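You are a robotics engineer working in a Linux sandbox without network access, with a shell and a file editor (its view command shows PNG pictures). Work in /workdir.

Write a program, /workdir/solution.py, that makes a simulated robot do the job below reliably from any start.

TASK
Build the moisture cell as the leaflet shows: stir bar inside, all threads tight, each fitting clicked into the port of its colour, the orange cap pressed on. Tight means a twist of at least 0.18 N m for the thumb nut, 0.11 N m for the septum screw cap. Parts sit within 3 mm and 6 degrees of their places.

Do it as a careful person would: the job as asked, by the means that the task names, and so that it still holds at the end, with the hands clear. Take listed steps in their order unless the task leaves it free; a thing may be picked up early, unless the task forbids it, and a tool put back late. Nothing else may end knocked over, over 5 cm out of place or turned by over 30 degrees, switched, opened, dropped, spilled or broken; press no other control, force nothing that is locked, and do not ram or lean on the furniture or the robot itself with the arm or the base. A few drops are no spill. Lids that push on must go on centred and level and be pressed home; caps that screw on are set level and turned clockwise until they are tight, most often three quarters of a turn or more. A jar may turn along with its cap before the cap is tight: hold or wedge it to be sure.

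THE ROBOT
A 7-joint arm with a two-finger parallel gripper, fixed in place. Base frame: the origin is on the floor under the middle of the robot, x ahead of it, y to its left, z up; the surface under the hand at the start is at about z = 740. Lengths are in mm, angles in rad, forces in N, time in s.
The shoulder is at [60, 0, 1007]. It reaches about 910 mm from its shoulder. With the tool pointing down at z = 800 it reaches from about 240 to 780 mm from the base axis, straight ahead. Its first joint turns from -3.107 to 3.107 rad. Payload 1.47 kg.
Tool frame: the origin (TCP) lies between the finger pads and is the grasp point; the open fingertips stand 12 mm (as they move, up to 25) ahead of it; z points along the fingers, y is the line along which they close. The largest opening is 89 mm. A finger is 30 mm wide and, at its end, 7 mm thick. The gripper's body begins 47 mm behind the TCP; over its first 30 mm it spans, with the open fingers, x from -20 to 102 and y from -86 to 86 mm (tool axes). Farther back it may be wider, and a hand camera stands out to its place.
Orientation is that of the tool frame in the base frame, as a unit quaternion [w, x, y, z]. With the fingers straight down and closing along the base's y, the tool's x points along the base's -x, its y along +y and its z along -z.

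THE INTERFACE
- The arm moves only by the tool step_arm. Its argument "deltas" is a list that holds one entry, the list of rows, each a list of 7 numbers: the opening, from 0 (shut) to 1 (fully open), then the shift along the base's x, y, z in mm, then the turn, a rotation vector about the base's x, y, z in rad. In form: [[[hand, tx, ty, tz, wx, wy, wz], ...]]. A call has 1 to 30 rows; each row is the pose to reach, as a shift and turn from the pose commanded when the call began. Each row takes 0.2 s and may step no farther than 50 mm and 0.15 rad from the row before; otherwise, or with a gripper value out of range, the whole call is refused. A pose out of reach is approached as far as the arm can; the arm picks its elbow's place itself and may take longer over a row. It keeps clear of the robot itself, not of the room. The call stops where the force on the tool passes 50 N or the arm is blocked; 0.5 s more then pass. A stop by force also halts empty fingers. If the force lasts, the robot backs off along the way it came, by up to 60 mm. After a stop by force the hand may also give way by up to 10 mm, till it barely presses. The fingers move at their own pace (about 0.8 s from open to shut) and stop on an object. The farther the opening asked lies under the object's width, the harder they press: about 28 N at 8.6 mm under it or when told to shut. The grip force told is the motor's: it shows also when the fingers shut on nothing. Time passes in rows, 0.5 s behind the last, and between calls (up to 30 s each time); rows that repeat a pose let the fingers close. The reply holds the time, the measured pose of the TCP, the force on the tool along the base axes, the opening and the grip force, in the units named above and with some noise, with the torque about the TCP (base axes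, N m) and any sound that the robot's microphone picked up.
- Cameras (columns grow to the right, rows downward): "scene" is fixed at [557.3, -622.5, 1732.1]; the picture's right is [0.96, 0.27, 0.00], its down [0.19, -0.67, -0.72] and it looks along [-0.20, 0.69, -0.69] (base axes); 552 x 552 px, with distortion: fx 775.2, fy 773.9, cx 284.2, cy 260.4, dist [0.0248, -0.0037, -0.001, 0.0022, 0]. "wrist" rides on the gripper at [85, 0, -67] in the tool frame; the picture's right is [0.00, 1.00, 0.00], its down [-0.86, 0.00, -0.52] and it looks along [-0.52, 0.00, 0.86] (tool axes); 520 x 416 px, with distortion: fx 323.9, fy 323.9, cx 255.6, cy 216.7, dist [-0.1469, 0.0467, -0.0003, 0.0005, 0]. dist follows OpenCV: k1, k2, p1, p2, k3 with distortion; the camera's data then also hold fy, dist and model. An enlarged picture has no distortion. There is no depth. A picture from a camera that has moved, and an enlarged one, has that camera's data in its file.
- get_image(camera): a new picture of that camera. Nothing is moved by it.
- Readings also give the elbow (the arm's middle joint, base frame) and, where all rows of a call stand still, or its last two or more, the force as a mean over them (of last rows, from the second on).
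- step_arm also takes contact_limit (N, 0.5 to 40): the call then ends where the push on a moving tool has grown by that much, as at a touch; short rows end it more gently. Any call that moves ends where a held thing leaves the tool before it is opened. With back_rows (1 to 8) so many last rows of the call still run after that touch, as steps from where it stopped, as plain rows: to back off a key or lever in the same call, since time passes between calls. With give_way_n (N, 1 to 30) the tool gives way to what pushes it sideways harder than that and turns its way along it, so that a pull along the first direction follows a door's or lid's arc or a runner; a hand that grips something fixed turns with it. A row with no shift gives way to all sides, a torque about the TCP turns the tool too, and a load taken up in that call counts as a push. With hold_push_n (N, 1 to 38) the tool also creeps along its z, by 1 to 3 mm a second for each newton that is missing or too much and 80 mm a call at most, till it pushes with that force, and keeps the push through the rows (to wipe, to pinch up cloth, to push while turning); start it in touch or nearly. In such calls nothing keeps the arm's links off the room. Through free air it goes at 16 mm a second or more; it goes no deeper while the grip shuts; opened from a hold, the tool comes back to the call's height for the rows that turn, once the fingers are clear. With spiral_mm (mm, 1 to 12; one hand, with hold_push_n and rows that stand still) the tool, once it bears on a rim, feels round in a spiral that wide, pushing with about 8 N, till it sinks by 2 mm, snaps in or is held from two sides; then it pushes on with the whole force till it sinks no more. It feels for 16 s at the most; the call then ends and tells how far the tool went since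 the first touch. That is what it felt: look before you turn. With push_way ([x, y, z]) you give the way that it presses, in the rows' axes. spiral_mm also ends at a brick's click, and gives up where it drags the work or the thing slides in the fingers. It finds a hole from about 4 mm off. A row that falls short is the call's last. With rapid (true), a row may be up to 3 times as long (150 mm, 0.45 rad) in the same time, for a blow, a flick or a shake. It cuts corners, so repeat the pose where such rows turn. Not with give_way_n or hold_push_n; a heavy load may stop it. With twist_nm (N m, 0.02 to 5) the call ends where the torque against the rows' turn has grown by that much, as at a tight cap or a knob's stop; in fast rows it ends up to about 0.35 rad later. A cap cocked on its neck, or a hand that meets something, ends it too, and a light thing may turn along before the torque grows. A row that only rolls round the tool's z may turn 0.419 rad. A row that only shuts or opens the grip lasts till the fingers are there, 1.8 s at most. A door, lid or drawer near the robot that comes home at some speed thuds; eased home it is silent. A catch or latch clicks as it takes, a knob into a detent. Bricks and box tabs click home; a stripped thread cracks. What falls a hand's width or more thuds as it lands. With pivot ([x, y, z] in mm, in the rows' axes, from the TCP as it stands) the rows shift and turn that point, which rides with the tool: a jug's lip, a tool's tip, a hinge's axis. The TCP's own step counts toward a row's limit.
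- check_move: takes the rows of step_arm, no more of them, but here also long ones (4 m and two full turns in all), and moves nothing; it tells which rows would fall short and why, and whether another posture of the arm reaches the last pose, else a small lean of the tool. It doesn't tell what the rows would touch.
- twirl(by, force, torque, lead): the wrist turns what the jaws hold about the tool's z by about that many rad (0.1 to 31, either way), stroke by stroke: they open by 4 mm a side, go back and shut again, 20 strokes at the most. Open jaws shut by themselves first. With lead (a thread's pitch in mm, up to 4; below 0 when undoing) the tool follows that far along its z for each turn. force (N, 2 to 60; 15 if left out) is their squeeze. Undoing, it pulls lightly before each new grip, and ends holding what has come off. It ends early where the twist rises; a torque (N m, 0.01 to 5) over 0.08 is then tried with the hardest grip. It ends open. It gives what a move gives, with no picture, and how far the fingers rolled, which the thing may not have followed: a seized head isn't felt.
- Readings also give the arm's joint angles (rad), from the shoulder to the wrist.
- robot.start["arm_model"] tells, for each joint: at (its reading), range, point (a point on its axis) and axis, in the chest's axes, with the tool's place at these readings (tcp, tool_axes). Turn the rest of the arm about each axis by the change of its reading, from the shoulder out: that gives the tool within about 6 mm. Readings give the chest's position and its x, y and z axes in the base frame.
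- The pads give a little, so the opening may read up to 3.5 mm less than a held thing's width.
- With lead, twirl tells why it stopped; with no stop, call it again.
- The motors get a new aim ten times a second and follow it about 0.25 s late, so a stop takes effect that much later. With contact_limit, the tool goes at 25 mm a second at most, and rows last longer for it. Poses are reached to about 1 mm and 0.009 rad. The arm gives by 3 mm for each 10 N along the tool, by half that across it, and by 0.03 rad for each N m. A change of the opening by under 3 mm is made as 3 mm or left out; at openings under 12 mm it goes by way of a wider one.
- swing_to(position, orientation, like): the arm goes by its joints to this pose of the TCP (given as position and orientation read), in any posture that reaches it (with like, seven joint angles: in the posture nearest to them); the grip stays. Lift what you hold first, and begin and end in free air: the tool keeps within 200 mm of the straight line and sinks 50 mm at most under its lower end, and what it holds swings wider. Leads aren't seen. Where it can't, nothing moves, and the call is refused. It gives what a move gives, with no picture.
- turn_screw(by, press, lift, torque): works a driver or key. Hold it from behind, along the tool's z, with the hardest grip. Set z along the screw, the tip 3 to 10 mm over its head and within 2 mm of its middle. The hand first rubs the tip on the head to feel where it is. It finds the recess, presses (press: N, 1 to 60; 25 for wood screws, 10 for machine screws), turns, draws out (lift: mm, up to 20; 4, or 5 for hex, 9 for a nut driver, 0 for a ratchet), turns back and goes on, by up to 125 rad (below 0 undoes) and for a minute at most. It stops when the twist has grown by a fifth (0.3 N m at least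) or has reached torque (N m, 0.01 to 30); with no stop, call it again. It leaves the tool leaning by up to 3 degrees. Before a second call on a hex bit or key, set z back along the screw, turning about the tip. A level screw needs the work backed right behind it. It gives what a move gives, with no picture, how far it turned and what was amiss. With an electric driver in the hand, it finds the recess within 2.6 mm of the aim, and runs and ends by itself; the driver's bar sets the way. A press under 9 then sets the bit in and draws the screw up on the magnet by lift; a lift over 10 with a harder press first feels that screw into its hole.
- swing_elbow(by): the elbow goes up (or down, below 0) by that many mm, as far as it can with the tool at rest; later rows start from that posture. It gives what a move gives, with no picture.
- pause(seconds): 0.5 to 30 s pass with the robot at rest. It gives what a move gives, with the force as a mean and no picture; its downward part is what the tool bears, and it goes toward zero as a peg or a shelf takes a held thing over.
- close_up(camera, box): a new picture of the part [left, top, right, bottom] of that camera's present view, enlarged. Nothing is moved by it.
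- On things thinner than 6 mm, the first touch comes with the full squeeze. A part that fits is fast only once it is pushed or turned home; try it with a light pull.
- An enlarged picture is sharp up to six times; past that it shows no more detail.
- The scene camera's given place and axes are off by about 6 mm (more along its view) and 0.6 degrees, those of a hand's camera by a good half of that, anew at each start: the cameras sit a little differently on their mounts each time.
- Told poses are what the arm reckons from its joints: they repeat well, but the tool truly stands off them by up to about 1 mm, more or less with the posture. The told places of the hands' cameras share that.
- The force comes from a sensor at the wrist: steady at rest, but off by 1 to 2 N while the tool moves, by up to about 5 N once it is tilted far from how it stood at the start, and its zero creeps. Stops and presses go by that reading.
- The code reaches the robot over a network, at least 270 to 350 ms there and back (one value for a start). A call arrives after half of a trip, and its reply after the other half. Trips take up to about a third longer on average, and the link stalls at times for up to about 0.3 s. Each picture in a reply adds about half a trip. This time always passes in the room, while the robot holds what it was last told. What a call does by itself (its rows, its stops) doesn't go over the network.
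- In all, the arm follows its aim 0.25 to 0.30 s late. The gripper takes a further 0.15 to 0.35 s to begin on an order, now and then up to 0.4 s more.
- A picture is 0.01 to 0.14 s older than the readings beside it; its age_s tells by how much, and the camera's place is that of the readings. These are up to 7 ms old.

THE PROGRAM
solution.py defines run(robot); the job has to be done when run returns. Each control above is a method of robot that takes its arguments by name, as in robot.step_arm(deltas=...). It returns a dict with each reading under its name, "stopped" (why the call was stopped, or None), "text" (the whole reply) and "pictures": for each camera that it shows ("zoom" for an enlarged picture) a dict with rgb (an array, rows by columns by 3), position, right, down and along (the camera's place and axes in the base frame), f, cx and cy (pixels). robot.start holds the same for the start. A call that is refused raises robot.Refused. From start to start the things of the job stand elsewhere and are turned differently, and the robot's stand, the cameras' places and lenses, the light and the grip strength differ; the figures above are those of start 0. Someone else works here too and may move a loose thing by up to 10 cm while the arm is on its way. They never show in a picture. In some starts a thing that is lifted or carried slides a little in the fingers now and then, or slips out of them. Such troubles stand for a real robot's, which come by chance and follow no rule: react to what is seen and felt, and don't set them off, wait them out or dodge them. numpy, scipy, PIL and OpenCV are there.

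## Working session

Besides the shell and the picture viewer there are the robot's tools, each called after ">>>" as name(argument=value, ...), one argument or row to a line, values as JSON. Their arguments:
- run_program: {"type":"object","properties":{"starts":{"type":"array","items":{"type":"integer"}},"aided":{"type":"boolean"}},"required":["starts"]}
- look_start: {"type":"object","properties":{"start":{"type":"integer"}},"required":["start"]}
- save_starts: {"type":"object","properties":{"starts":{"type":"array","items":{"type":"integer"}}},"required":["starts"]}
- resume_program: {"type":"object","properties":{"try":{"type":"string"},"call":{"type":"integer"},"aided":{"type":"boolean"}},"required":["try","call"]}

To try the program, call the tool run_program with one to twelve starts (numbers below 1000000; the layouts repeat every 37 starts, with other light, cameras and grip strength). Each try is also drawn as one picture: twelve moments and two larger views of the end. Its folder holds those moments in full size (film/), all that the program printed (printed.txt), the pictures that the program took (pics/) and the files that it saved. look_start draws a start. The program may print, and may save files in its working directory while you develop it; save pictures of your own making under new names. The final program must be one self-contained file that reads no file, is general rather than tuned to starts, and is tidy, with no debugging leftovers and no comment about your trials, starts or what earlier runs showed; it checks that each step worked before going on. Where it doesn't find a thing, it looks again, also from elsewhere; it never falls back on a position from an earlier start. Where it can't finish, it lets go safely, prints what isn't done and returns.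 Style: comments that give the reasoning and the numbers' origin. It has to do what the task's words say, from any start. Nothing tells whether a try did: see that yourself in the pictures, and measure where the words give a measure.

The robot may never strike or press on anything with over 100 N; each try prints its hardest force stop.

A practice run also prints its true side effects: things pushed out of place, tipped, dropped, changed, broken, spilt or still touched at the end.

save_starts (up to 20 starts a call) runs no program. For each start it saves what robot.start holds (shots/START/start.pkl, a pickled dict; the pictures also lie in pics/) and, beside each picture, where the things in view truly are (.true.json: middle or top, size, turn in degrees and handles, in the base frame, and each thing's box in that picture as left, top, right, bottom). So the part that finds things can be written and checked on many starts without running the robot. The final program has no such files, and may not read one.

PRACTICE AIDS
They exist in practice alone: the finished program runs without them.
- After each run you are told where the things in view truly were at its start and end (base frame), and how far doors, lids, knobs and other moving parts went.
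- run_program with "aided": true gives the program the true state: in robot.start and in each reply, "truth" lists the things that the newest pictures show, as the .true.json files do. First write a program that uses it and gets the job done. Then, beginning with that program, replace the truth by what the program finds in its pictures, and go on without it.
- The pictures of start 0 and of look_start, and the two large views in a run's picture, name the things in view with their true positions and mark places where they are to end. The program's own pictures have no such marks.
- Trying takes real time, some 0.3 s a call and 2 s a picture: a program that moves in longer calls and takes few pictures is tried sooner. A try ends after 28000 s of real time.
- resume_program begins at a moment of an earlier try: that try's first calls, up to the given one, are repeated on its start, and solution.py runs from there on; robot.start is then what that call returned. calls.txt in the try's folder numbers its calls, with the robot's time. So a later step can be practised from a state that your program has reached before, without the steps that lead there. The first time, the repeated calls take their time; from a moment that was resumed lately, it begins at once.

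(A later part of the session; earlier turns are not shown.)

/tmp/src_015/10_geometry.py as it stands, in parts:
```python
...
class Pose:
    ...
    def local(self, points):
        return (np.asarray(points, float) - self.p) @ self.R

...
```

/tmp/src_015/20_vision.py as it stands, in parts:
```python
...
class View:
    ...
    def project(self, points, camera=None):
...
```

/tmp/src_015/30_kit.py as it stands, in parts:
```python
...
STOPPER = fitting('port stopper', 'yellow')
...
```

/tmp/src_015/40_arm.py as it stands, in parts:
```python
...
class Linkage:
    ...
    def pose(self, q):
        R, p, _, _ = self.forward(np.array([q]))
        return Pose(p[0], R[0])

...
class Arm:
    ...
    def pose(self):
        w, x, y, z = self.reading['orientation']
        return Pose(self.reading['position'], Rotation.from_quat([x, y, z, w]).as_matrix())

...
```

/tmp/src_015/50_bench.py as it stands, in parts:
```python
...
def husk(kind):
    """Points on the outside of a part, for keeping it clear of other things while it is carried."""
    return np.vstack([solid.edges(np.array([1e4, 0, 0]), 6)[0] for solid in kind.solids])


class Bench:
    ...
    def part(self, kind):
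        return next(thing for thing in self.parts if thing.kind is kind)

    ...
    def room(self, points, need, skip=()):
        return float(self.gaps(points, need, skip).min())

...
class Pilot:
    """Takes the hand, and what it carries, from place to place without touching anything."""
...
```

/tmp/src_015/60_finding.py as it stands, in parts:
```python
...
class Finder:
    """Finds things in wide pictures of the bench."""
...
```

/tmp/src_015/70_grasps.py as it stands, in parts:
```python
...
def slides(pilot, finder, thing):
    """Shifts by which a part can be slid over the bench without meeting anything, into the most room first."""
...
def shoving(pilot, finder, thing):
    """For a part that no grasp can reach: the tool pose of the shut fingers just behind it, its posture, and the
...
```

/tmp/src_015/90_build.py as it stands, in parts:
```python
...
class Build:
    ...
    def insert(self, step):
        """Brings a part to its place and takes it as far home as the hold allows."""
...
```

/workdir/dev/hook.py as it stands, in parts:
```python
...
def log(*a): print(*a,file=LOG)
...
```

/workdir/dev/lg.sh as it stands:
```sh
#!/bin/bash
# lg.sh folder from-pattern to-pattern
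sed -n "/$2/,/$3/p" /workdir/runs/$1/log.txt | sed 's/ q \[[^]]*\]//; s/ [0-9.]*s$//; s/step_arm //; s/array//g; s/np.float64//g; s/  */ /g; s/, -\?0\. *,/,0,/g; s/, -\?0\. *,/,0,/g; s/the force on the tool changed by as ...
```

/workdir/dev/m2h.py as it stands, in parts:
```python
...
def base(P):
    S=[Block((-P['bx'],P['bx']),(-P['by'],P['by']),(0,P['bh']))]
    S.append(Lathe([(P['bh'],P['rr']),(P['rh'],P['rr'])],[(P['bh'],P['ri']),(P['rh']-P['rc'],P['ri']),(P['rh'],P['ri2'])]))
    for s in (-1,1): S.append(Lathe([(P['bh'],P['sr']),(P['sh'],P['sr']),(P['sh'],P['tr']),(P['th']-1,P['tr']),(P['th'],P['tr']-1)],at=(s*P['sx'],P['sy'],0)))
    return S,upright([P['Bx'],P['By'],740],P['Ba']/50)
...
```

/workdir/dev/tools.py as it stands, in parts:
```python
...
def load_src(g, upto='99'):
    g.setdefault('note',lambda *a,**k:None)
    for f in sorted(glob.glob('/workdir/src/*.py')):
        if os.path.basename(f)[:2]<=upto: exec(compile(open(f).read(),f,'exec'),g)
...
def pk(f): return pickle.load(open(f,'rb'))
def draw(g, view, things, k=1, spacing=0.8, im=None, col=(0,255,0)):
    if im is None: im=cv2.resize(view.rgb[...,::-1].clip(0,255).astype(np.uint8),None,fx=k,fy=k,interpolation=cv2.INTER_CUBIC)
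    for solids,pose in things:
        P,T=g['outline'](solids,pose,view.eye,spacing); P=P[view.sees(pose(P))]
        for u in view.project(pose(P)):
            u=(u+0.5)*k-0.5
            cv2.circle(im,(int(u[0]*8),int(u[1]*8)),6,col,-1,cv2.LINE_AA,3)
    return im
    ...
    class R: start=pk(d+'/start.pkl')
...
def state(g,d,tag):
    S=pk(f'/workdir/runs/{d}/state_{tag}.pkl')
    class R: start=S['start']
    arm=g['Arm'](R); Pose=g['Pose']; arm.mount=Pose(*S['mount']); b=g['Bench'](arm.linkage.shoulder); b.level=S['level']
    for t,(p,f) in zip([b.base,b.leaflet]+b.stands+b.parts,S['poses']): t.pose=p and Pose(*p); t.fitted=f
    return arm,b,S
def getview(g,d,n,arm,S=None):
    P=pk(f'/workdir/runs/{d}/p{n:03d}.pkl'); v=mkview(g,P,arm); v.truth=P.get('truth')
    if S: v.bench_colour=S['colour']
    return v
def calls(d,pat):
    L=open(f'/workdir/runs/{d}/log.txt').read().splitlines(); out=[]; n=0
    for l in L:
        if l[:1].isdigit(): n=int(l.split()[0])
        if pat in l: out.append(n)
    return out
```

```bash
cd /workdir; python - <<'EOF'
import glob,re,collections
D=collections.defaultdict(list)
for f in glob.glob('runs/01[245]*/log.txt'):
    for l in open(f):
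        m=re.match(r'# inspect (.*?) \[(.*?)\] (\S+) (\S+)',l)
        if m: D[m[1]].append((float(m[3]),float(m[4])))
for k,v in D.items():
    v.sort(); print(k,len(v),v[:9],'max',v[-1])
D=collections.defaultdict(list)
for f in glob.glob('runs/01[45]*/log.txt'):
    for l in open(f):
        m=re.match(r'# find (.*?) (\S+)$',l)
        if m and float(m[2])>0: D[m[1]].append(float(m[2]))
for k,v in D.items():
    v.sort(); print(k,len(v),v[:8],'max',v[-1])
EOF
cd dev; cat > /tmp/t.py <<'EOF'
import sys; sys.path.insert(0,'/workdir/dev')
from tools import *
load_src(globals())
arm,b,S=state(globals(),'015_start1','00')
pilot=Pilot(arm,b); f=Finder(b); f.area=S['area']
t=b.part(STOPPER); print(b.base.pose.local(t.middle), b.base.pose.R.T@t.pose.axis, b.room(t.pose(husk(STOPPER)),0,(t,)))
print([b.base.pose.R.T@s for s in slides(pilot,f,t)]); print(shoving(pilot,f,t))
EOF
python /tmp/t.py; grep -n "stopper" ../runs/015_start1/log.txt | head -12 | cut -c1-150
```

```text
septum 22 [(0.15, 0.43), (0.26, 0.44), (0.3, 0.27), (0.32, 0.27), (0.56, 0.04), (0.82, 0.68), (0.85, 0.71), (0.85, 0.73), (0.85, 0.75)] max (0.94, 0.76)
glass cell 24 [(0.02, 0.05), (0.43, 0.38), (0.48, 0.34), (0.51, 0.39), (0.51, 0.41), (0.52, 0.41), (0.55, 0.46), (0.56, 0.43), (0.59, 0.43)] max (0.72, 0.55)
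stir bar 15 [(0.8, 0.69), (0.82, 0.6), (0.83, 0.53), (0.83, 0.61), (0.83, 0.64), (0.83, 0.65), (0.83, 0.68), (0.83, 0.69), (0.84, 0.62)] max (0.89, 0.62)
seal ring 30 [(0.02, 0.0), (0.03, 0.0), (0.04, 0.0), (0.43, 0.67), (0.49, 0.72), (0.5, 0.67), (0.52, 0.71), (0.55, 0.73), (0.58, 0.72)] max (0.91, 0.77)
lid 32 [(0.1, 0.01), (0.55, 0.72), (0.64, 0.76), (0.69, 0.77), (0.69, 0.77), (0.7, 0.78), (0.72, 0.77), (0.72, 0.78), (0.73, 0.74)] max (0.85, 0.79)
thumb nut 23 [(0.75, 0.69), (0.84, 0.68), (0.84, 0.68), (0.85, 0.68), (0.87, 0.63), (0.88, 0.69), (0.89, 0.64), (0.89, 0.67), (0.91, 0.74)] max (0.98, 0.78)
septum screw cap 13 [(0.76, 0.57), (0.76, 0.59), (0.76, 0.61), (0.77, 0.62), (0.78, 0.61), (0.79, 0.64), (0.8, 0.61), (0.81, 0.67), (0.81, 0.69)] max (0.9, 0.58)
drying tube 31 [(0.5, 0.58), (0.53, 0.54), (0.64, 0.41), (0.67, 0.38), (0.67, 0.58), (0.7, 0.59), (0.72, 0.43), (0.73, 0.41), (0.73, 0.6)] max (0.93, 0.76)
sieve cartridge 29 [(0.86, 0.66), (0.9, 0.28), (0.9, 0.69), (0.9, 0.76), (0.91, 0.68), (0.92, 0.69), (0.92, 0.73), (0.93, 0.57), (0.93, 0.65)] max (1.0, 0.72)
orange cap 15 [(0.57, 0.72), (0.58, 0.74), (0.61, 0.74), (0.61, 0.75), (0.63, 0.74), (0.64, 0.72), (0.66, 0.74), (0.67, 0.74), (0.68, 0.74)] max (0.8, 0.74)
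dosing tip 16 [(0.72, 0.6), (0.76, 0.71), (0.81, 0.58), (0.81, 0.65), (0.81, 0.67), (0.83, 0.54), (0.84, 0.59), (0.86, 0.73), (0.86, 0.74)] max (0.94, 0.62)
electrode 16 [(0.67, 0.56), (0.68, 0.69), (0.69, 0.54), (0.69, 0.67), (0.72, 0.66), (0.72, 0.67), (0.74, 0.62), (0.76, 0.71), (0.79, 0.69)] max (0.88, 0.51)
port stopper 17 [(0.65, 0.71), (0.65, 0.72), (0.7, 0.7), (0.7, 0.72), (0.7, 0.73), (0.71, 0.72), (0.71, 0.72), (0.73, 0.67), (0.76, 0.69)] max (0.84, 0.76)
drain tube 15 [(0.65, 0.63), (0.67, 0.61), (0.7, 0.55), (0.73, 0.6), (0.75, 0.57), (0.77, 0.59), (0.78, 0.55), (0.78, 0.57), (0.79, 0.58)] max (0.91, 0.67)
lid 19 [0.42, 0.5, 0.52, 0.52, 0.54, 0.58, 0.61, 0.62] max 0.71
seal ring 21 [0.78, 0.78, 0.78, 0.79, 0.79, 0.79, 0.8, 0.8] max 0.82
drain tube 18 [0.33, 0.34, 0.34, 0.36, 0.36, 0.39, 0.39, 0.39] max 0.51
dosing tip 18 [0.37, 0.38, 0.43, 0.43, 0.44, 0.44, 0.45, 0.46] max 0.63
electrode 18 [0.42, 0.43, 0.44, 0.45, 0.45, 0.47, 0.48, 0.49] max 0.57
port stopper 20 [0.45, 0.48, 0.49, 0.52, 0.52, 0.52, 0.52, 0.53] max 0.65
drying tube 18 [0.48, 0.49, 0.51, 0.52, 0.52, 0.52, 0.52, 0.53] max 0.64
orange cap 18 [0.62, 0.69, 0.7, 0.71, 0.71, 0.72, 0.73, 0.74] max 0.78
sieve cartridge 24 [0.05, 0.07, 0.12, 0.12, 0.12, 0.13, 0.51, 0.52] max 0.67
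septum 21 [0.54, 0.58, 0.62, 0.64, 0.65, 0.66, 0.68, 0.68] max 0.76
rack 18 [0.55, 0.55, 0.55, 0.56, 0.57, 0.57, 0.57, 0.59] max 0.65
stopper stand 18 [0.59, 0.59, 0.6, 0.6, 0.6, 0.62, 0.62, 0.62] max 0.67
septum stand 18 [0.55, 0.56, 0.58, 0.58, 0.58, 0.59, 0.6, 0.6] max 0.66
sieve stand 18 [0.43, 0.43, 0.43, 0.44, 0.44, 0.45, 0.45, 0.46] max 0.51
glass cell 20 [0.19, 0.36, 0.39, 0.4, 0.41, 0.42, 0.42, 0.42] max 0.53
thumb nut 37 [0.67, 0.7, 0.7, 0.7, 0.72, 0.72, 0.72, 0.72] max 0.8
septum screw cap 18 [0.65, 0.66, 0.66, 0.67, 0.67, 0.67, 0.68, 0.69] max 0.77
stir bar 18 [0.4, 0.46, 0.49, 0.49, 0.51, 0.51, 0.53, 0.53] max 0.7
[97.36 35.68  7.55] [-0.21 -0.98  0.  ] -0.21195647720925592
[array([14.49, 68.48,  0.  ]), array([10.35, 48.92,  0.  ]), array([19.86, 45.89,  0.  ]), array([27.8 , 64.24,  0.  ]), array([28.58, 41.03,  0.  ]), array([ 0.59, 70.  ,  0.  ]), array([11.92, 27.53,  0.  ]), array([17.15, 24.62,  0.  ]), array([40.01, 57.44,  0.  ]), array([ 6.21, 29.35,  0.  ]), array([ 0.42, 50.  ,  0.  ]), array([ 0.25, 30.  ,  0.  ]), array([ 13.32, -68.72,   0.  ]), array([  5.71, -29.45,   0.  ]), array([ -0.25, -30.  ,   0.  ]), array([  9.52, -49.09,   0.  ]), array([ -0.59, -70.  ,   0.  ]), array([ -0.42, -50.  ,   0.  ])]
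(<__main__.Pose object at 0x7fb04c2bc830>, array([ 0.21,  0.31, -0.  ,  2.3 ,  0.  ,  0.53, -1.55]), array([-29.45,  -5.72,   0.  ]))
31:# find port stopper 0.48
37:# find stopper stand 0.62
47:# park port stopper
61:# find port stopper 0.45
62:# TROUBLE the fingers can not get at the port stopper
63:# park port stopper
157:# park port stopper
158:# TROUBLE the fingers can not get at the port stopper
159:# park port stopper
600:# plan port stopper None
601:# park port stopper
602:# TROUBLE the fingers can not get at the port stopper
```

```bash
cd /workdir; dev/lg.sh 015_start1 "STATE 00" "plan glass" | cut -c1-220; cd dev; cat > /tmp/t.py <<'EOF'
import sys; sys.path.insert(0,'/workdir/dev')
from tools import *
load_src(globals())
arm,b,S=state(globals(),'015_start1','01')
pilot=Pilot(arm,b); f=Finder(b); f.area=S['area']
t=b.part(STOPPER); print(b.base.pose.local(t.middle), b.base.pose.R.T@t.pose.axis, b.room(t.pose(husk(STOPPER)),0,(t,)))
import glob
for p in sorted(glob.glob('/workdir/runs/015_start1/p0[0-4]*.pkl')):
    P=pk(p); print(p[-7:-4],[(b.base.pose.local(x['centre']),x['tilt'],x['yaw']) for x in P['truth'] or [] if x['name']=='port stopper'])
v=getview(globals(),'015_start1',calls('015_start1','find port stopper 0.45')[0],arm,S)
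im=draw(globals(),v,[(STOPPER.solids,t.pose)],k=4,spacing=1.5); u=(v.project(t.middle)*4).astype(int)
cv2.imwrite('/workdir/v/a.png',im[max(0,u[1]-300):u[1]+300,max(0,u[0]-400):u[0]+400])
EOF
python /tmp/t.py
```

```text
=== STATE 00 call 26
# park port stopper
# drag [505.38 96.6 765.47] [ 0. 0. -1.] [-29.45 -5.72 0. ]
27 (2, ([0.,0,0,0,0,0, 0.]), {}) t 73.7 p [419.2, 204.3, 931.8] F [-0.12, 0.18, 0.08] T [-0.02, -0.02, -0.01] w 0.0 20.1
28 swing_to {} t 76.0 p [505.3, 96.3, 910.2] F [-0.5, 0.4, 0.2] T [-0.05, -0.07, -0.01] w 0.0 20.5 dq 0.10
29 swing_to {} t 77.3 p [505.1, 96.5, 839.6] F [0.0, 0.5, 0.0] T [-0.07, -0.01, -0.02] w 0.0 20.3 dq 0.09
30 (1, ([ 0. , 0.28, 0.1 , -29.13,0,0, -0. ]), {}) t 78.4 p [505.9, 96.7, 811.2] F [-0.5, 0.4, -0.1] T [-0.05, -0.07, -0.01] w 0.0 20.7
31 (10, ([ 0. ,0,0, -45.73,0,0, 0. ]), {'cl': 4.0}) t 81.3 p [506.0, 96.7, 765.8] F [0.1, 0.3, 0.1] T [-0.04, 0.01, 0.0] w 0.0 20.9
32 (6, ([ 0. , -29.45, -5.72,0,0,0, 0. ]), {'cl': 6}) t 83.4 p [476.1, 91.9, 765.2] F [0.1, 0.3, 0.1] T [-0.04, 0.0, 0.0] w 0.0 20.9
33 (1, ([ 0. , 2.95, 0.57,0,0,0, 0. ]), {}) t 84.5 p [479.1, 91.9, 765.7] F [-0.1, 0.4, 0.0] T [-0.06, -0.01, -0.01] w 0.0 20.4
34 (3, ([ 0.,0,0, 90.,0,0, 0.]), {}) t 86.0 p [478.7, 91.5, 855.8] F [-0.1, 0.3, 0.0] T [-0.04, 0.0, -0.01] w 0.0 20.8
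35 (2, ([1.,0,0,0,0,0, 0.]), {}) t 88.5 p [478.9, 91.8, 855.7] F [-0.16, 0.43, -0.13] T [-0.06, -0.01, -0.02] w 88.9 0.1
36 swing_to {} t 91.4 p [473.2, 107.8, 1083.7] F [0.1, 0.2, 0.1] T [-0.03, 0.02, -0.01] w 88.9 0.0 dq 0.01
37 swing_to {} t 92.7 p [473.8, 107.4, 1013.0] F [0.1, 0.2, 0.2] T [-0.04, 0.04, -0.02] w 88.9 0.1 dq 0.01
38 get_image None
# find port stopper 0.45
# TROUBLE the fingers can not get at the port stopper
# park port stopper
# plan glass cell ((1.6422356043594777), (0.2272070677925302), ([-0.2 ,0, -0.98]), ([-3. ,0, 46.8]))
[98.13 16.01  7.55] [-0.23 -0.97  0.  ] -1.1422095885517365
005 [(array([97.36, 36.04,  8.5 ]), 85, 53.0)]
008 [(array([97.36, 36.04,  8.5 ]), 85, 53.0)]
011 [(array([97.36, 36.04,  8.5 ]), 85, 53.0)]
014 []
016 [(array([97.36, 36.04,  8.5 ]), 85, 53.0)]
018 [(array([97.36, 36.04,  8.5 ]), 85, 53.0)]
021 [(array([97.36, 36.04,  8.5 ]), 85, 53.0)]
023 [(array([97.36, 36.04,  8.5 ]), 85, 53.0)]
025 [(array([97.36, 36.04,  8.5 ]), 85, 53.0)]
038 [(array([98.36, 15.04, 10.5 ]), 75, 34.0)]
042 [(array([98.36, 15.04, 10.5 ]), 75, 34.0)]
046 [(array([98.36, 15.04, 10.5 ]), 75, 34.0)]
```

View /workdir/v/a.png

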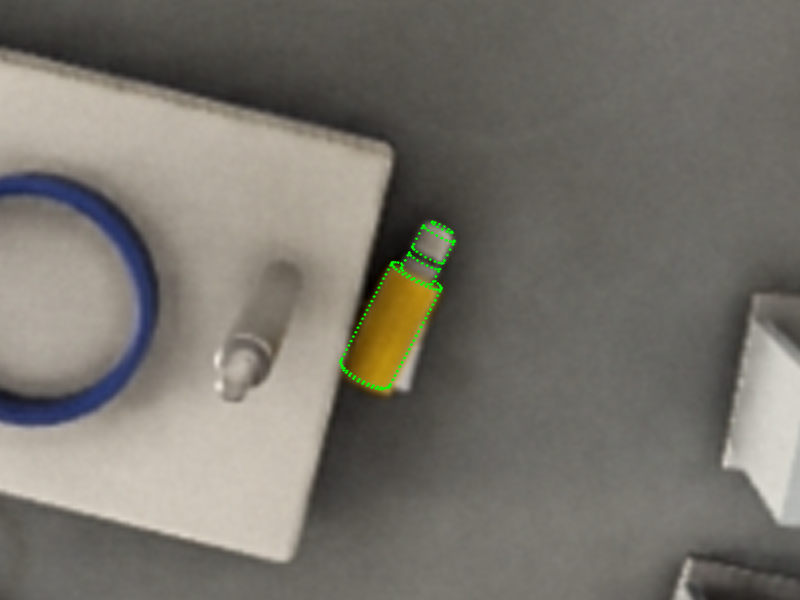

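```bash
cd /workdir; wc -l src/*; cat src/10_geometry* src/20_vision*
```

```text
   212 src/10_geometry.py
   283 src/20_vision.py
   134 src/30_kit.py
   267 src/40_arm.py
   150 src/50_bench.py
   157 src/60_finding.py
   256 src/70_grasps.py
   215 src/80_eyes.py
   186 src/85_hands.py
   290 src/90_build.py
  2150 total
import contextlib
import functools
import itertools
import math

import cv2
import numpy as np
from scipy import linalg, ndimage
from scipy.spatial.transform import Rotation

EX, EY, UP = np.eye(3)


# ---------------------------------------------------------------- geometry

def unit(v):
    v = np.asarray(v, float)
    return v / np.maximum(np.linalg.norm(v, axis=-1, keepdims=True), 1e-12)


def norm(v):
    return float(np.linalg.norm(v))


def wrap(angle):
    return (angle + math.pi) % (2 * math.pi) - math.pi


def turn(rotvec):
    return cv2.Rodrigues(np.asarray(rotvec, float))[0]


def rotvec_of(R):
    return Rotation.from_matrix(R).as_rotvec()


def heading(angle):
    return np.array([math.cos(angle), math.sin(angle), 0.0])


def bearing(v):
    return math.atan2(v[1], v[0])


def angle_between(a, b):
    return math.atan2(norm(np.cross(a, b)), float(np.dot(a, b)))


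def shortest_turn(a, b):
    """The smallest rotation that takes direction a to direction b."""
    return turn(unit(np.cross(a, b)) * angle_between(a, b))


class Pose:
    """A rigid placement: R holds the frame's axes as columns, p is its origin."""

    def __init__(self, p=(0, 0, 0), R=None):
        self.p = np.array(p, float)
        self.R = np.eye(3) if R is None else np.array(R, float)

    def __call__(self, points):
        return np.asarray(points, float) @ self.R.T + self.p

    def __mul__(self, other):
        return Pose(self(other.p), self.R @ other.R)

    def local(self, points):
        return (np.asarray(points, float) - self.p) @ self.R

    def inverse(self):
        return Pose(-self.p @ self.R, self.R.T)

    def shifted(self, shift):
        return Pose(self.p + shift, self.R)

    def turned(self, R, about):
        return Pose(about + R @ (self.p - about), R @ self.R)

    @property
    def axis(self):
        return self.R[:, 2]

    @property
    def yaw(self):
        return bearing(self.R[:, 0])


def upright(p, yaw=0.0):
    return Pose(p, turn(UP * yaw))


class Lathe:
    """A solid of revolution about its z: outer and inner outlines as (height, radius), rising.

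    A clear one hides nothing; on a smooth one the bends of the outline don't show as rims."""

    def __init__(self, outer, inner=None, at=(0, 0, 0), clear=False, smooth=False):
        self.outer = np.array(outer, float)
        self.inner = None if inner is None else np.array(inner, float)
        self.at = np.array(at, float)
        self.clear, self.smooth = clear, smooth
        self.low, self.high = self.outer[0, 0], self.outer[-1, 0]
        self.radius = self.outer[:, 1].max()

    def edges(self, eye, spacing):
        """Points and tangents of the rims and of the flanks that the eye sees edge-on."""
        eye = eye - self.at
        points, tangents = [], []
        for h, r in [*(self.outer[[0, -1]] if self.smooth else self.outer), *(() if self.inner is None else self.inner)]:
            n = int(np.clip(2 * math.pi * r / spacing, 12, 120))
            a = (np.arange(n) + 0.5) * 2 * math.pi / n
            points.append(np.column_stack([r * np.cos(a), r * np.sin(a), np.full(n, h)]))
            tangents.append(np.column_stack([-np.sin(a), np.cos(a), np.zeros(n)]))
        for (h0, r0), (h1, r1) in zip(self.outer, self.outer[1:]):
            if h1 - h0 < 2.5 and not self.smooth:
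                continue
            cosine = (r0 + (r1 - r0) / (h1 - h0) * (eye[2] - h0)) / max(math.hypot(*eye[:2]), 1e-6)
            if abs(cosine) < 1:
                n = int(np.clip((h1 - h0) / spacing, 2, 40))
                for side in (-1, 1):
                    out = heading(bearing(eye) + side * math.acos(cosine))
                    a, b = out * r0 + UP * h0, out * r1 + UP * h1
                    points.append(a + np.outer((np.arange(n) + 0.5) / n, b - a))
                    tangents.append(np.tile(unit(b - a), (n, 1)))
        return np.vstack(points) + self.at, np.vstack(tangents)

    def holds(self, points, margin):
        q = points - self.at
        h, r = q[..., 2], np.hypot(q[..., 0], q[..., 1])
        inside = (h > self.low + margin) & (h < self.high - margin)
        inside &= r < np.interp(h, *self.outer.T) - margin
        if self.inner is not None:
            inside &= r > np.interp(h, *self.inner.T, left=-1, right=-1) + margin
        return inside

    def distance(self, points):
        """Distance to the stack of cylinders that enclose the outer outline."""
        q = points - self.at
        h, r = q[..., 2], np.hypot(q[..., 0], q[..., 1])
        best = np.full(h.shape, np.inf)
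        for (h0, r0), (h1, r1) in zip(self.outer, self.outer[1:]):
            if h1 > h0:
                a, b = r - max(r0, r1), np.maximum(h0 - h, h - h1)
                best = np.minimum(best, np.hypot(np.maximum(a, 0), np.maximum(b, 0))
                                  + np.minimum(np.maximum(a, b), 0))
        return best

    def corners(self):
        r = self.radius
        return np.array(list(itertools.product((-r, r), (-r, r), (self.low, self.high)))) + self.at


class Block:
    """A box, given by its spans along x, y and z."""
    clear = False

    def __init__(self, x, y, z):
        self.spans = np.array([sorted(x), sorted(y), sorted(z)], float)
        self.middle = self.spans.mean(1)
        self.half = (self.spans[:, 1] - self.spans[:, 0]) / 2

    def edges(self, eye, spacing):
        points, tangents = [], []
        for k in range(3):
            i, j = (k + 1) % 3, (k + 2) % 3
            n = int(min(2 * self.half[k] / spacing, 40))
            for a, b in itertools.product(self.spans[i], self.spans[j]):
                line = np.zeros((n, 3))
                line[:, k] = self.spans[k, 0] + (np.arange(n) + 0.5) / max(n, 1) * 2 * self.half[k]
                line[:, i], line[:, j] = a, b
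                points.append(line)
                tangents.append(np.tile(np.eye(3)[k], (n, 1)))
        return np.vstack(points), np.vstack(tangents)

    def holds(self, points, margin):
        return (np.abs(points - self.middle) < self.half - margin).all(-1)

    def distance(self, points):
        d = np.abs(points - self.middle) - self.half
        return np.linalg.norm(np.maximum(d, 0), axis=-1) + np.minimum(d.max(-1), 0)

    def corners(self):
        return np.array(list(itertools.product(*self.spans)))


def hidden(points, eye, solids):
    """Which of the points an opaque solid hides from the eye (all in the solids' frame)."""
    rays = unit(eye - points)
    covered = np.zeros(len(points), bool)
    for solid in solids:
        if solid.clear:
            continue
        # Walk each ray only over the stretch where it crosses the solid's bounding box.
        corners = solid.corners()
        with np.errstate(divide='ignore', invalid='ignore'):
            a, b = (corners[0] - points) / rays, (corners[-1] - points) / rays
        enter = np.maximum(np.nanmax(np.minimum(a, b), axis=1), 0.3)
        leave = np.minimum(np.nanmin(np.maximum(a, b), axis=1), np.linalg.norm(eye - points, axis=1))
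        k = np.flatnonzero((leave > enter) & ~covered)
        if len(k):
            share = np.linspace(0, 1, 40) ** 1.5
            steps = enter[k, None] + (leave - enter)[k, None] * share
            covered[k] = solid.holds(points[k, None] + steps[..., None] * rays[k, None], 0.05).any(1)
    return covered


def outline(solids, pose, eye, spacing):
    """The edge points and tangents of a thing, in its own frame, that it doesn't hide itself."""
    own_eye = pose.local(eye)
    points, tangents = (np.vstack(column) for column in zip(*(solid.edges(own_eye, spacing) for solid in solids)))
    keep = ~hidden(points, own_eye, solids)
    return points[keep], tangents[keep]


# ---------------------------------------------------------------- pictures and model fitting

# Hue (degrees), saturation and brightness of the kit's colours, with the bench taken as neutral and 1.
ANY = (-999, 999)
SHADES = {'red': ((-12, 12), (0.4, 1), (0.4, 9)), 'brick': ((0, 18), (0.4, 1), (0.4, 9)),
          'orange': ((13, 34), (0.5, 1), (0.5, 9)), 'tan': ((22, 44), (0.18, 0.72), (0.45, 9)),
          'yellow': ((42, 62), (0.55, 1), (0.5, 9)), 'green': ((110, 155), (0.35, 1), (0.25, 9)),
          'blue': ((205, 245), (0.4, 1), (0.25, 9)), 'black': (ANY, (0, 0.4), (0, 0.78)),
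          'grey': (ANY, (0, 0.16), (0.45, 1.7)), 'light': (ANY, (0, 0.16), (0.9, 9)),
          'pale': (ANY, (0, 0.16), (1.15, 9)), 'white': (ANY, (0, 0.16), (1.3, 9)),
          'dim': (ANY, (0, 0.3), (0.3, 1.15)), 'dark': (ANY, (0, 0.4), (0, 0.9))}


class View:
    """One picture with its camera, as told and as corrected."""

    def __init__(self, picture):
        self.rgb = np.asarray(picture['rgb'], np.float32)
        self.size = np.array(self.rgb.shape[1::-1])
        self.focal = np.array([picture['f'], picture.get('fy', picture['f'])])
        self.centre = np.array([picture['cx'], picture['cy']])
        self.lens = np.array(picture.get('dist', np.zeros(5)), float)
        axes = np.column_stack([picture['right'], picture['down'], picture['along']])
        self.told = Pose(picture['position'], Rotation.from_matrix(axes).as_matrix())
        self.camera = self.told
        self.tool = None
        self.fingers = []  # the robot's own fingers and
        self.screens = []  # whatever else may stand in the way, each as (solids, pose)
        self.bench_colour = np.median(self.rgb.reshape(-1, 3), axis=0)
        self.maps = {}

    @property
    def eye(self):
        return self.camera.p

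    def project(self, points, camera=None):
        q = (camera or self.camera).local(points)
        depth = np.maximum(q[..., 2], 1e-3)
        x, y = np.clip(q[..., 0] / depth, -1.6, 1.6), np.clip(q[..., 1] / depth, -1.6, 1.6)
        k1, k2, p1, p2, k3 = self.lens
        r2 = x * x + y * y
        radial = 1 + r2 * (k1 + r2 * (k2 + r2 * k3))
        bent = np.stack([x * radial + 2 * p1 * x * y + p2 * (r2 + 2 * x * x),
                         y * radial + p1 * (r2 + 2 * y * y) + 2 * p2 * x * y], -1)
        return bent * self.focal + self.centre

    def at_height(self, pixel, z):
        """Where the ray through a pixel meets the level z."""
        K = np.array([[self.focal[0], 0, self.centre[0]], [0, self.focal[1], self.centre[1]], [0, 0, 1]])
        x, y = cv2.undistortPoints(np.array([[pixel]], float), K, self.lens)[0, 0]
        ray = self.camera.R @ [x, y, 1]
        return self.eye + ray * (z - self.eye[2]) / ray[2]

    def scale(self, point):
        """Pixels per mm at a point."""
        return self.focal[0] / max(self.camera.local(point)[2], 1.0)

    def shows(self, pixels, border=2):
        return ((pixels >= border) & (pixels < self.size - 1 - border)).all(-1)

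    def sees(self, points, border=2):
        """Which points are in the picture with nothing in their way."""
        seen = self.shows(self.project(points), border)
        for solids, pose in self.fingers + self.screens:
            if seen.any():
                seen[seen] = ~hidden(pose.local(points[seen]), pose.local(self.eye), solids)
        return seen

    def covered(self, things, margin=0.0):
        """A mask of the pixels that things, as (solids, pose), take up with a margin in mm."""
        mask = np.zeros(self.rgb.shape[:2], np.uint8)
        for solids, pose in things:
            for solid in solids:
                points = pose(solid.edges(pose.local(self.eye), 8)[0])
                points = points[self.camera.local(points)[:, 2] > 15]
                if len(points) > 2:
                    rim = cv2.convexHull(np.round(self.project(points)).astype(np.int32))
                    cv2.fillConvexPoly(mask, rim, 1)
                    cv2.polylines(mask, [rim], True, 1, 1 + min(60, round(2 * margin * self.scale(points.mean(0)))))
        return mask > 0

    def balance(self, things):
        """Finds the bench's colour over the picture: a smooth surface through the pixels between things."""
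        free = ~self.covered(self.fingers + things, 4)[::6, ::6]
        if free.mean() < 0.05:
            return
        v, u = np.mgrid[-1:1:self.size[1] * 1j, -1:1:self.size[0] * 1j]
        terms = np.stack([np.ones_like(u), u, v, u * u, u * v, v * v], -1)
        known, seen = terms[::6, ::6][free], np.log(cv2.blur(self.rgb, (5, 5))[::6, ::6][free] + 1)
        miss = seen - np.median(seen, axis=0)
        for tolerance in (0.2, 0.12, 0.08):
            weighted = known.T / (1 + (miss ** 2).mean(1) / tolerance ** 2) ** 2
            surface = np.linalg.solve(weighted @ known + np.diag([0, 1, 1, 3, 3, 3]), weighted @ seen)
            miss = seen - known @ surface
        self.bench_colour = np.exp(terms @ surface)
        self.maps.clear()

    def shrunk(self, image, shrink):
        return cv2.resize(image, None, fx=1 / shrink, fy=1 / shrink, interpolation=cv2.INTER_AREA)

    def hsv(self, shrink):
        if ('hsv', shrink) not in self.maps:
            ratio = self.shrunk((self.rgb / self.bench_colour).astype(np.float32), shrink)
            hsv = cv2.cvtColor(cv2.GaussianBlur(ratio, (0, 0), 0.6), cv2.COLOR_RGB2HSV)
            hsv[..., 0] -= 360 * (hsv[..., 0] > 300)
            self.maps['hsv', shrink] = hsv
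        return self.maps['hsv', shrink]

    def shade(self, colour, shrink=1):
        """How well (0 to 1) each pixel has a colour."""
        if (colour, shrink) not in self.maps:
            (low, high), hsv = np.transpose(SHADES[colour]), self.hsv(shrink)
            outside = np.maximum(low - hsv, hsv - high) / [6, 0.12, 0.2]
            self.maps[colour, shrink] = np.clip(1 - outside, 0, 1).prod(-1).astype(np.float32)
        return self.maps[colour, shrink]

    def slopes(self, shrink):
        """For eight directions, how clearly (0 to 1) an edge with that normal passes each pixel."""
        if shrink not in self.maps:
            smooth = cv2.GaussianBlur(toned(self.shrunk(self.rgb, shrink)), (0, 0), 0.9)
            gx, gy = (cv2.Sobel(smooth, cv2.CV_32F, dx, 1 - dx) / 3 for dx in (1, 0))
            raw = [np.sqrt(((gx * math.cos(a) + gy * math.sin(a)) ** 2).mean(-1))
                   for a in np.arange(8) * math.pi / 8]
            # Taking off the crosswise slope discounts print, grain and edges that run another way.
            clean = [np.maximum(raw[k] - raw[(k + 4) % 8] - 1, 0) for k in range(8)]
            self.maps[shrink] = np.array([m / (m + 9) for m in clean], np.float32)
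        return self.maps[shrink]

    def sample(self, pixels):
        return cv2.remap(self.rgb, pixels.astype(np.float32), None, cv2.INTER_LINEAR, borderMode=cv2.BORDER_REPLICATE)

    def normals(self, points, tangents):
        """Pixels of edge points and the unit normals of the edges there."""
        pixels = self.project(points)
        along = unit(self.project(points + 0.1 * tangents) - pixels)
        return pixels, np.column_stack([-along[:, 1], along[:, 0]])


def toned(rgb):
    """Square-root tone scale: edges between two dark faces count nearly as much as bright ones."""
    return np.sqrt(np.maximum(rgb, 0) + 12) * 22


def find_edges(view, pixels, normals, reach):
    """The strongest near colour step along each normal: its offset in pixels and its height."""
    steps = np.arange(-math.ceil(reach) - 4, math.ceil(reach) + 4.1, 0.5)
    along = normals[:, ::-1] * [1, -1]
    line = pixels[:, None] + steps[None, :, None] * normals[:, None]
    profile = toned(sum(view.sample(line + k * along[:, None]) for k in (-2, -1, 0, 1, 2)) / 5)
    slope = ndimage.gaussian_filter1d(profile, 2.0, axis=1, order=1, mode='nearest')
    strength = np.sqrt((slope ** 2).mean(-1)) * 6
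    mid, before, after = strength[:, 1:-1], strength[:, :-2], strength[:, 2:]
    offsets = steps[1:-1]
    peak = (mid >= before) & (mid > after) & (np.abs(offsets) <= reach)
    best = np.argmax(peak * np.sqrt(mid) * np.exp(-(offsets / reach) ** 2), axis=1)
    k = np.arange(len(best))
    a, b, c = before[k, best], mid[k, best], after[k, best]
    fine = np.clip(0.25 * (a - c) / np.minimum(a - 2 * b + c, -1e-6), -0.25, 0.25)
    return offsets[best] + fine, b * peak[k, best]


def match_edges(view, solids, pose, reach_mm):
    """Pairs the visible model edges with the picture's: own points, found pixels, normals, weights."""
    scale = view.scale(pose.p)
    points, tangents = outline(solids, pose, view.eye, max(0.9, 4 / scale))
    pixels, normals = view.normals(pose(points), tangents @ pose.R.T)
    keep = view.sees(pose(points), 4)
    points, pixels, normals = points[keep], pixels[keep], normals[keep]
    if not len(points):
        return points, pixels, normals, np.zeros(0)
    offsets, strength = find_edges(view, pixels, normals, max(reach_mm * scale, 1.8))
    # Grain gives steps of about 3 on this tone scale; true edges give 10 and more.
    return points, pixels + offsets[:, None] * normals, normals, np.clip((strength - 4) / 14, 0, 1)


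def solve(misfit, x, weights, softness, stiffness):
    """Gauss-Newton with Cauchy weights; `stiffness` ties each unknown weakly to zero."""
    for _ in range(4):
        r = misfit(x)
        J = np.column_stack([(misfit(x + 1e-4 * e) - r) / 1e-4 for e in np.eye(len(x))])
        w = weights / (1 + (r / softness) ** 2)
        A = J.T @ (J * w[:, None]) + np.diag(stiffness)
        x = x - np.linalg.solve(A, J.T @ (w * r) + stiffness * x)
    return x


def nudged(pose, freedom, x, about):
    """The pose after moving by x along the freedoms: rows of (shift in mm, turn in rad about `about`)."""
    move = x @ freedom
    return pose.turned(turn(move[3:]), about).shifted(move[:3])


def freedoms(shifts=(), turns=()):
    """Turns are scaled to 1/30 rad a unit, so that a unit moves a part's edge by about 1 mm."""
    return np.array([[*s, 0, 0, 0] for s in shifts] + [[0, 0, 0, *np.divide(t, 30)] for t in turns], float)


def middle_of(solids):
    corners = np.vstack([solid.corners() for solid in solids])
    return (corners.min(0) + corners.max(0)) / 2


def fit(views, solids, pose, freedom, reaches=(1.5, 0.8, 0.4, 0.3), stiffness=0.002):
    """Moves a model along its freedoms till its edges lie on those of the pictures.

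    Gives the pose and the share of the model's edges that the pictures bear out."""
    start, about = pose, pose(middle_of(solids))
    x = np.zeros(len(freedom))
    stiffness = np.broadcast_to(stiffness, x.shape)
    for reach in reaches:
        pairs = [match_edges(view, solids, pose, reach) for view in views]
        weights = np.concatenate([pair[3] for pair in pairs])
        if weights.sum() < 6:
            return start, 0.0
        scales = [view.scale(about) for view in views]

        def misfit(y):
            moved = nudged(start, freedom, y, about)
            return np.concatenate([((view.project(moved(points)) - found) * normals).sum(1) / scale
                                   for view, scale, (points, found, normals, _) in zip(views, scales, pairs)])

        pixel = np.concatenate([np.full(len(pair[3]), 1 / scale) for pair, scale in zip(pairs, scales)])
        x = solve(misfit, x, weights, np.maximum(reach / 3, 0.5 * pixel), stiffness)
        pose = nudged(start, freedom, x, about)
    close = np.abs(misfit(x)) < np.maximum(0.25, 0.9 * pixel)
    return pose, float((close * np.minimum(weights * 3, 1)).mean())


def sweep(view, solids, skin, pose, radius, grain):
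    """Slides a model over a picture, up to `radius` mm either way in steps of about `grain`.

    Gives the best shift in pixels, its score (0 to 1) and the share of the model that is in sight. The
    score is the clearness of the edges under the outline, lessened where the skin's colours are wrong."""
    scale = view.scale(pose(middle_of(solids)))
    shrink = max(1, int(scale * grain + 0.3))
    n = math.ceil(radius * scale / shrink)

    def mean_of(maps, pixels):
        total = np.zeros((2 * n + 1, 2 * n + 1), np.float32)
        for image, (u, v) in zip(maps, np.round((pixels + 0.5) / shrink - 0.5).astype(int).tolist()):
            left, top = max(u - n, 0), max(v - n, 0)
            patch = image[top:v + n + 1, left:u + n + 1]
            top, left = top - v + n, left - u + n
            total[top:top + patch.shape[0], left:left + patch.shape[1]] += patch
        return total / len(pixels)

    points, tangents = outline(solids, pose, view.eye, max(1.5, 2.5 * shrink / scale))
    seen = view.sees(pose(points))
    if seen.sum() < 8:
        return np.zeros(2), 0.0, 0.0
    share = seen.mean()
    pixels, normals = view.normals(pose(points[seen]), tangents[seen] @ pose.R.T)
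    ways = np.round(np.arctan2(normals[:, 1], normals[:, 0]) * 8 / math.pi).astype(int) % 8
    score = mean_of([view.slopes(shrink)[way] for way in ways], pixels)
    if skin:
        colours, spots = skin
        seen = view.sees(pose(spots)) & ~hidden(spots, pose.local(view.eye), solids)
        if not seen.any():
            return np.zeros(2), 0.0, 0.0
        score *= mean_of([view.shade(colour, shrink) for colour in colours[seen]], view.project(pose(spots[seen]))) ** 2
    v, u = np.unravel_index(np.argmax(score), score.shape)
    return np.array([u - n, v - n], float) * shrink, float(score[v, u]), share


def search(view, solids, skin, poses, radius, grain=0.5):
    """The best of some poses after sliding each on its level, and its score."""
    best, best_score = poses[0], 0.0
    for pose in poses:
        shift, score, share = sweep(view, solids, skin, pose, radius, grain)
        score *= min(1, share / 0.6)  # a thing that is mostly out of sight proves little
        if score > best_score:
            middle = pose(middle_of(solids))
            best = pose.shifted(view.at_height(view.project(middle) + shift, middle[2]) - middle)
            best_score = score
    return best, best_score


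def evidence(views, solids, skin, pose, slack=1.5):
    """How well all views that have a thing in sight bear its pose out (0 to 1)."""
    scores, shares = np.transpose([sweep(view, solids, skin, pose, slack, slack / 2)[1:] for view in views])
    return float(scores @ shares ** 2 / max(shares @ shares, 0.4))
```

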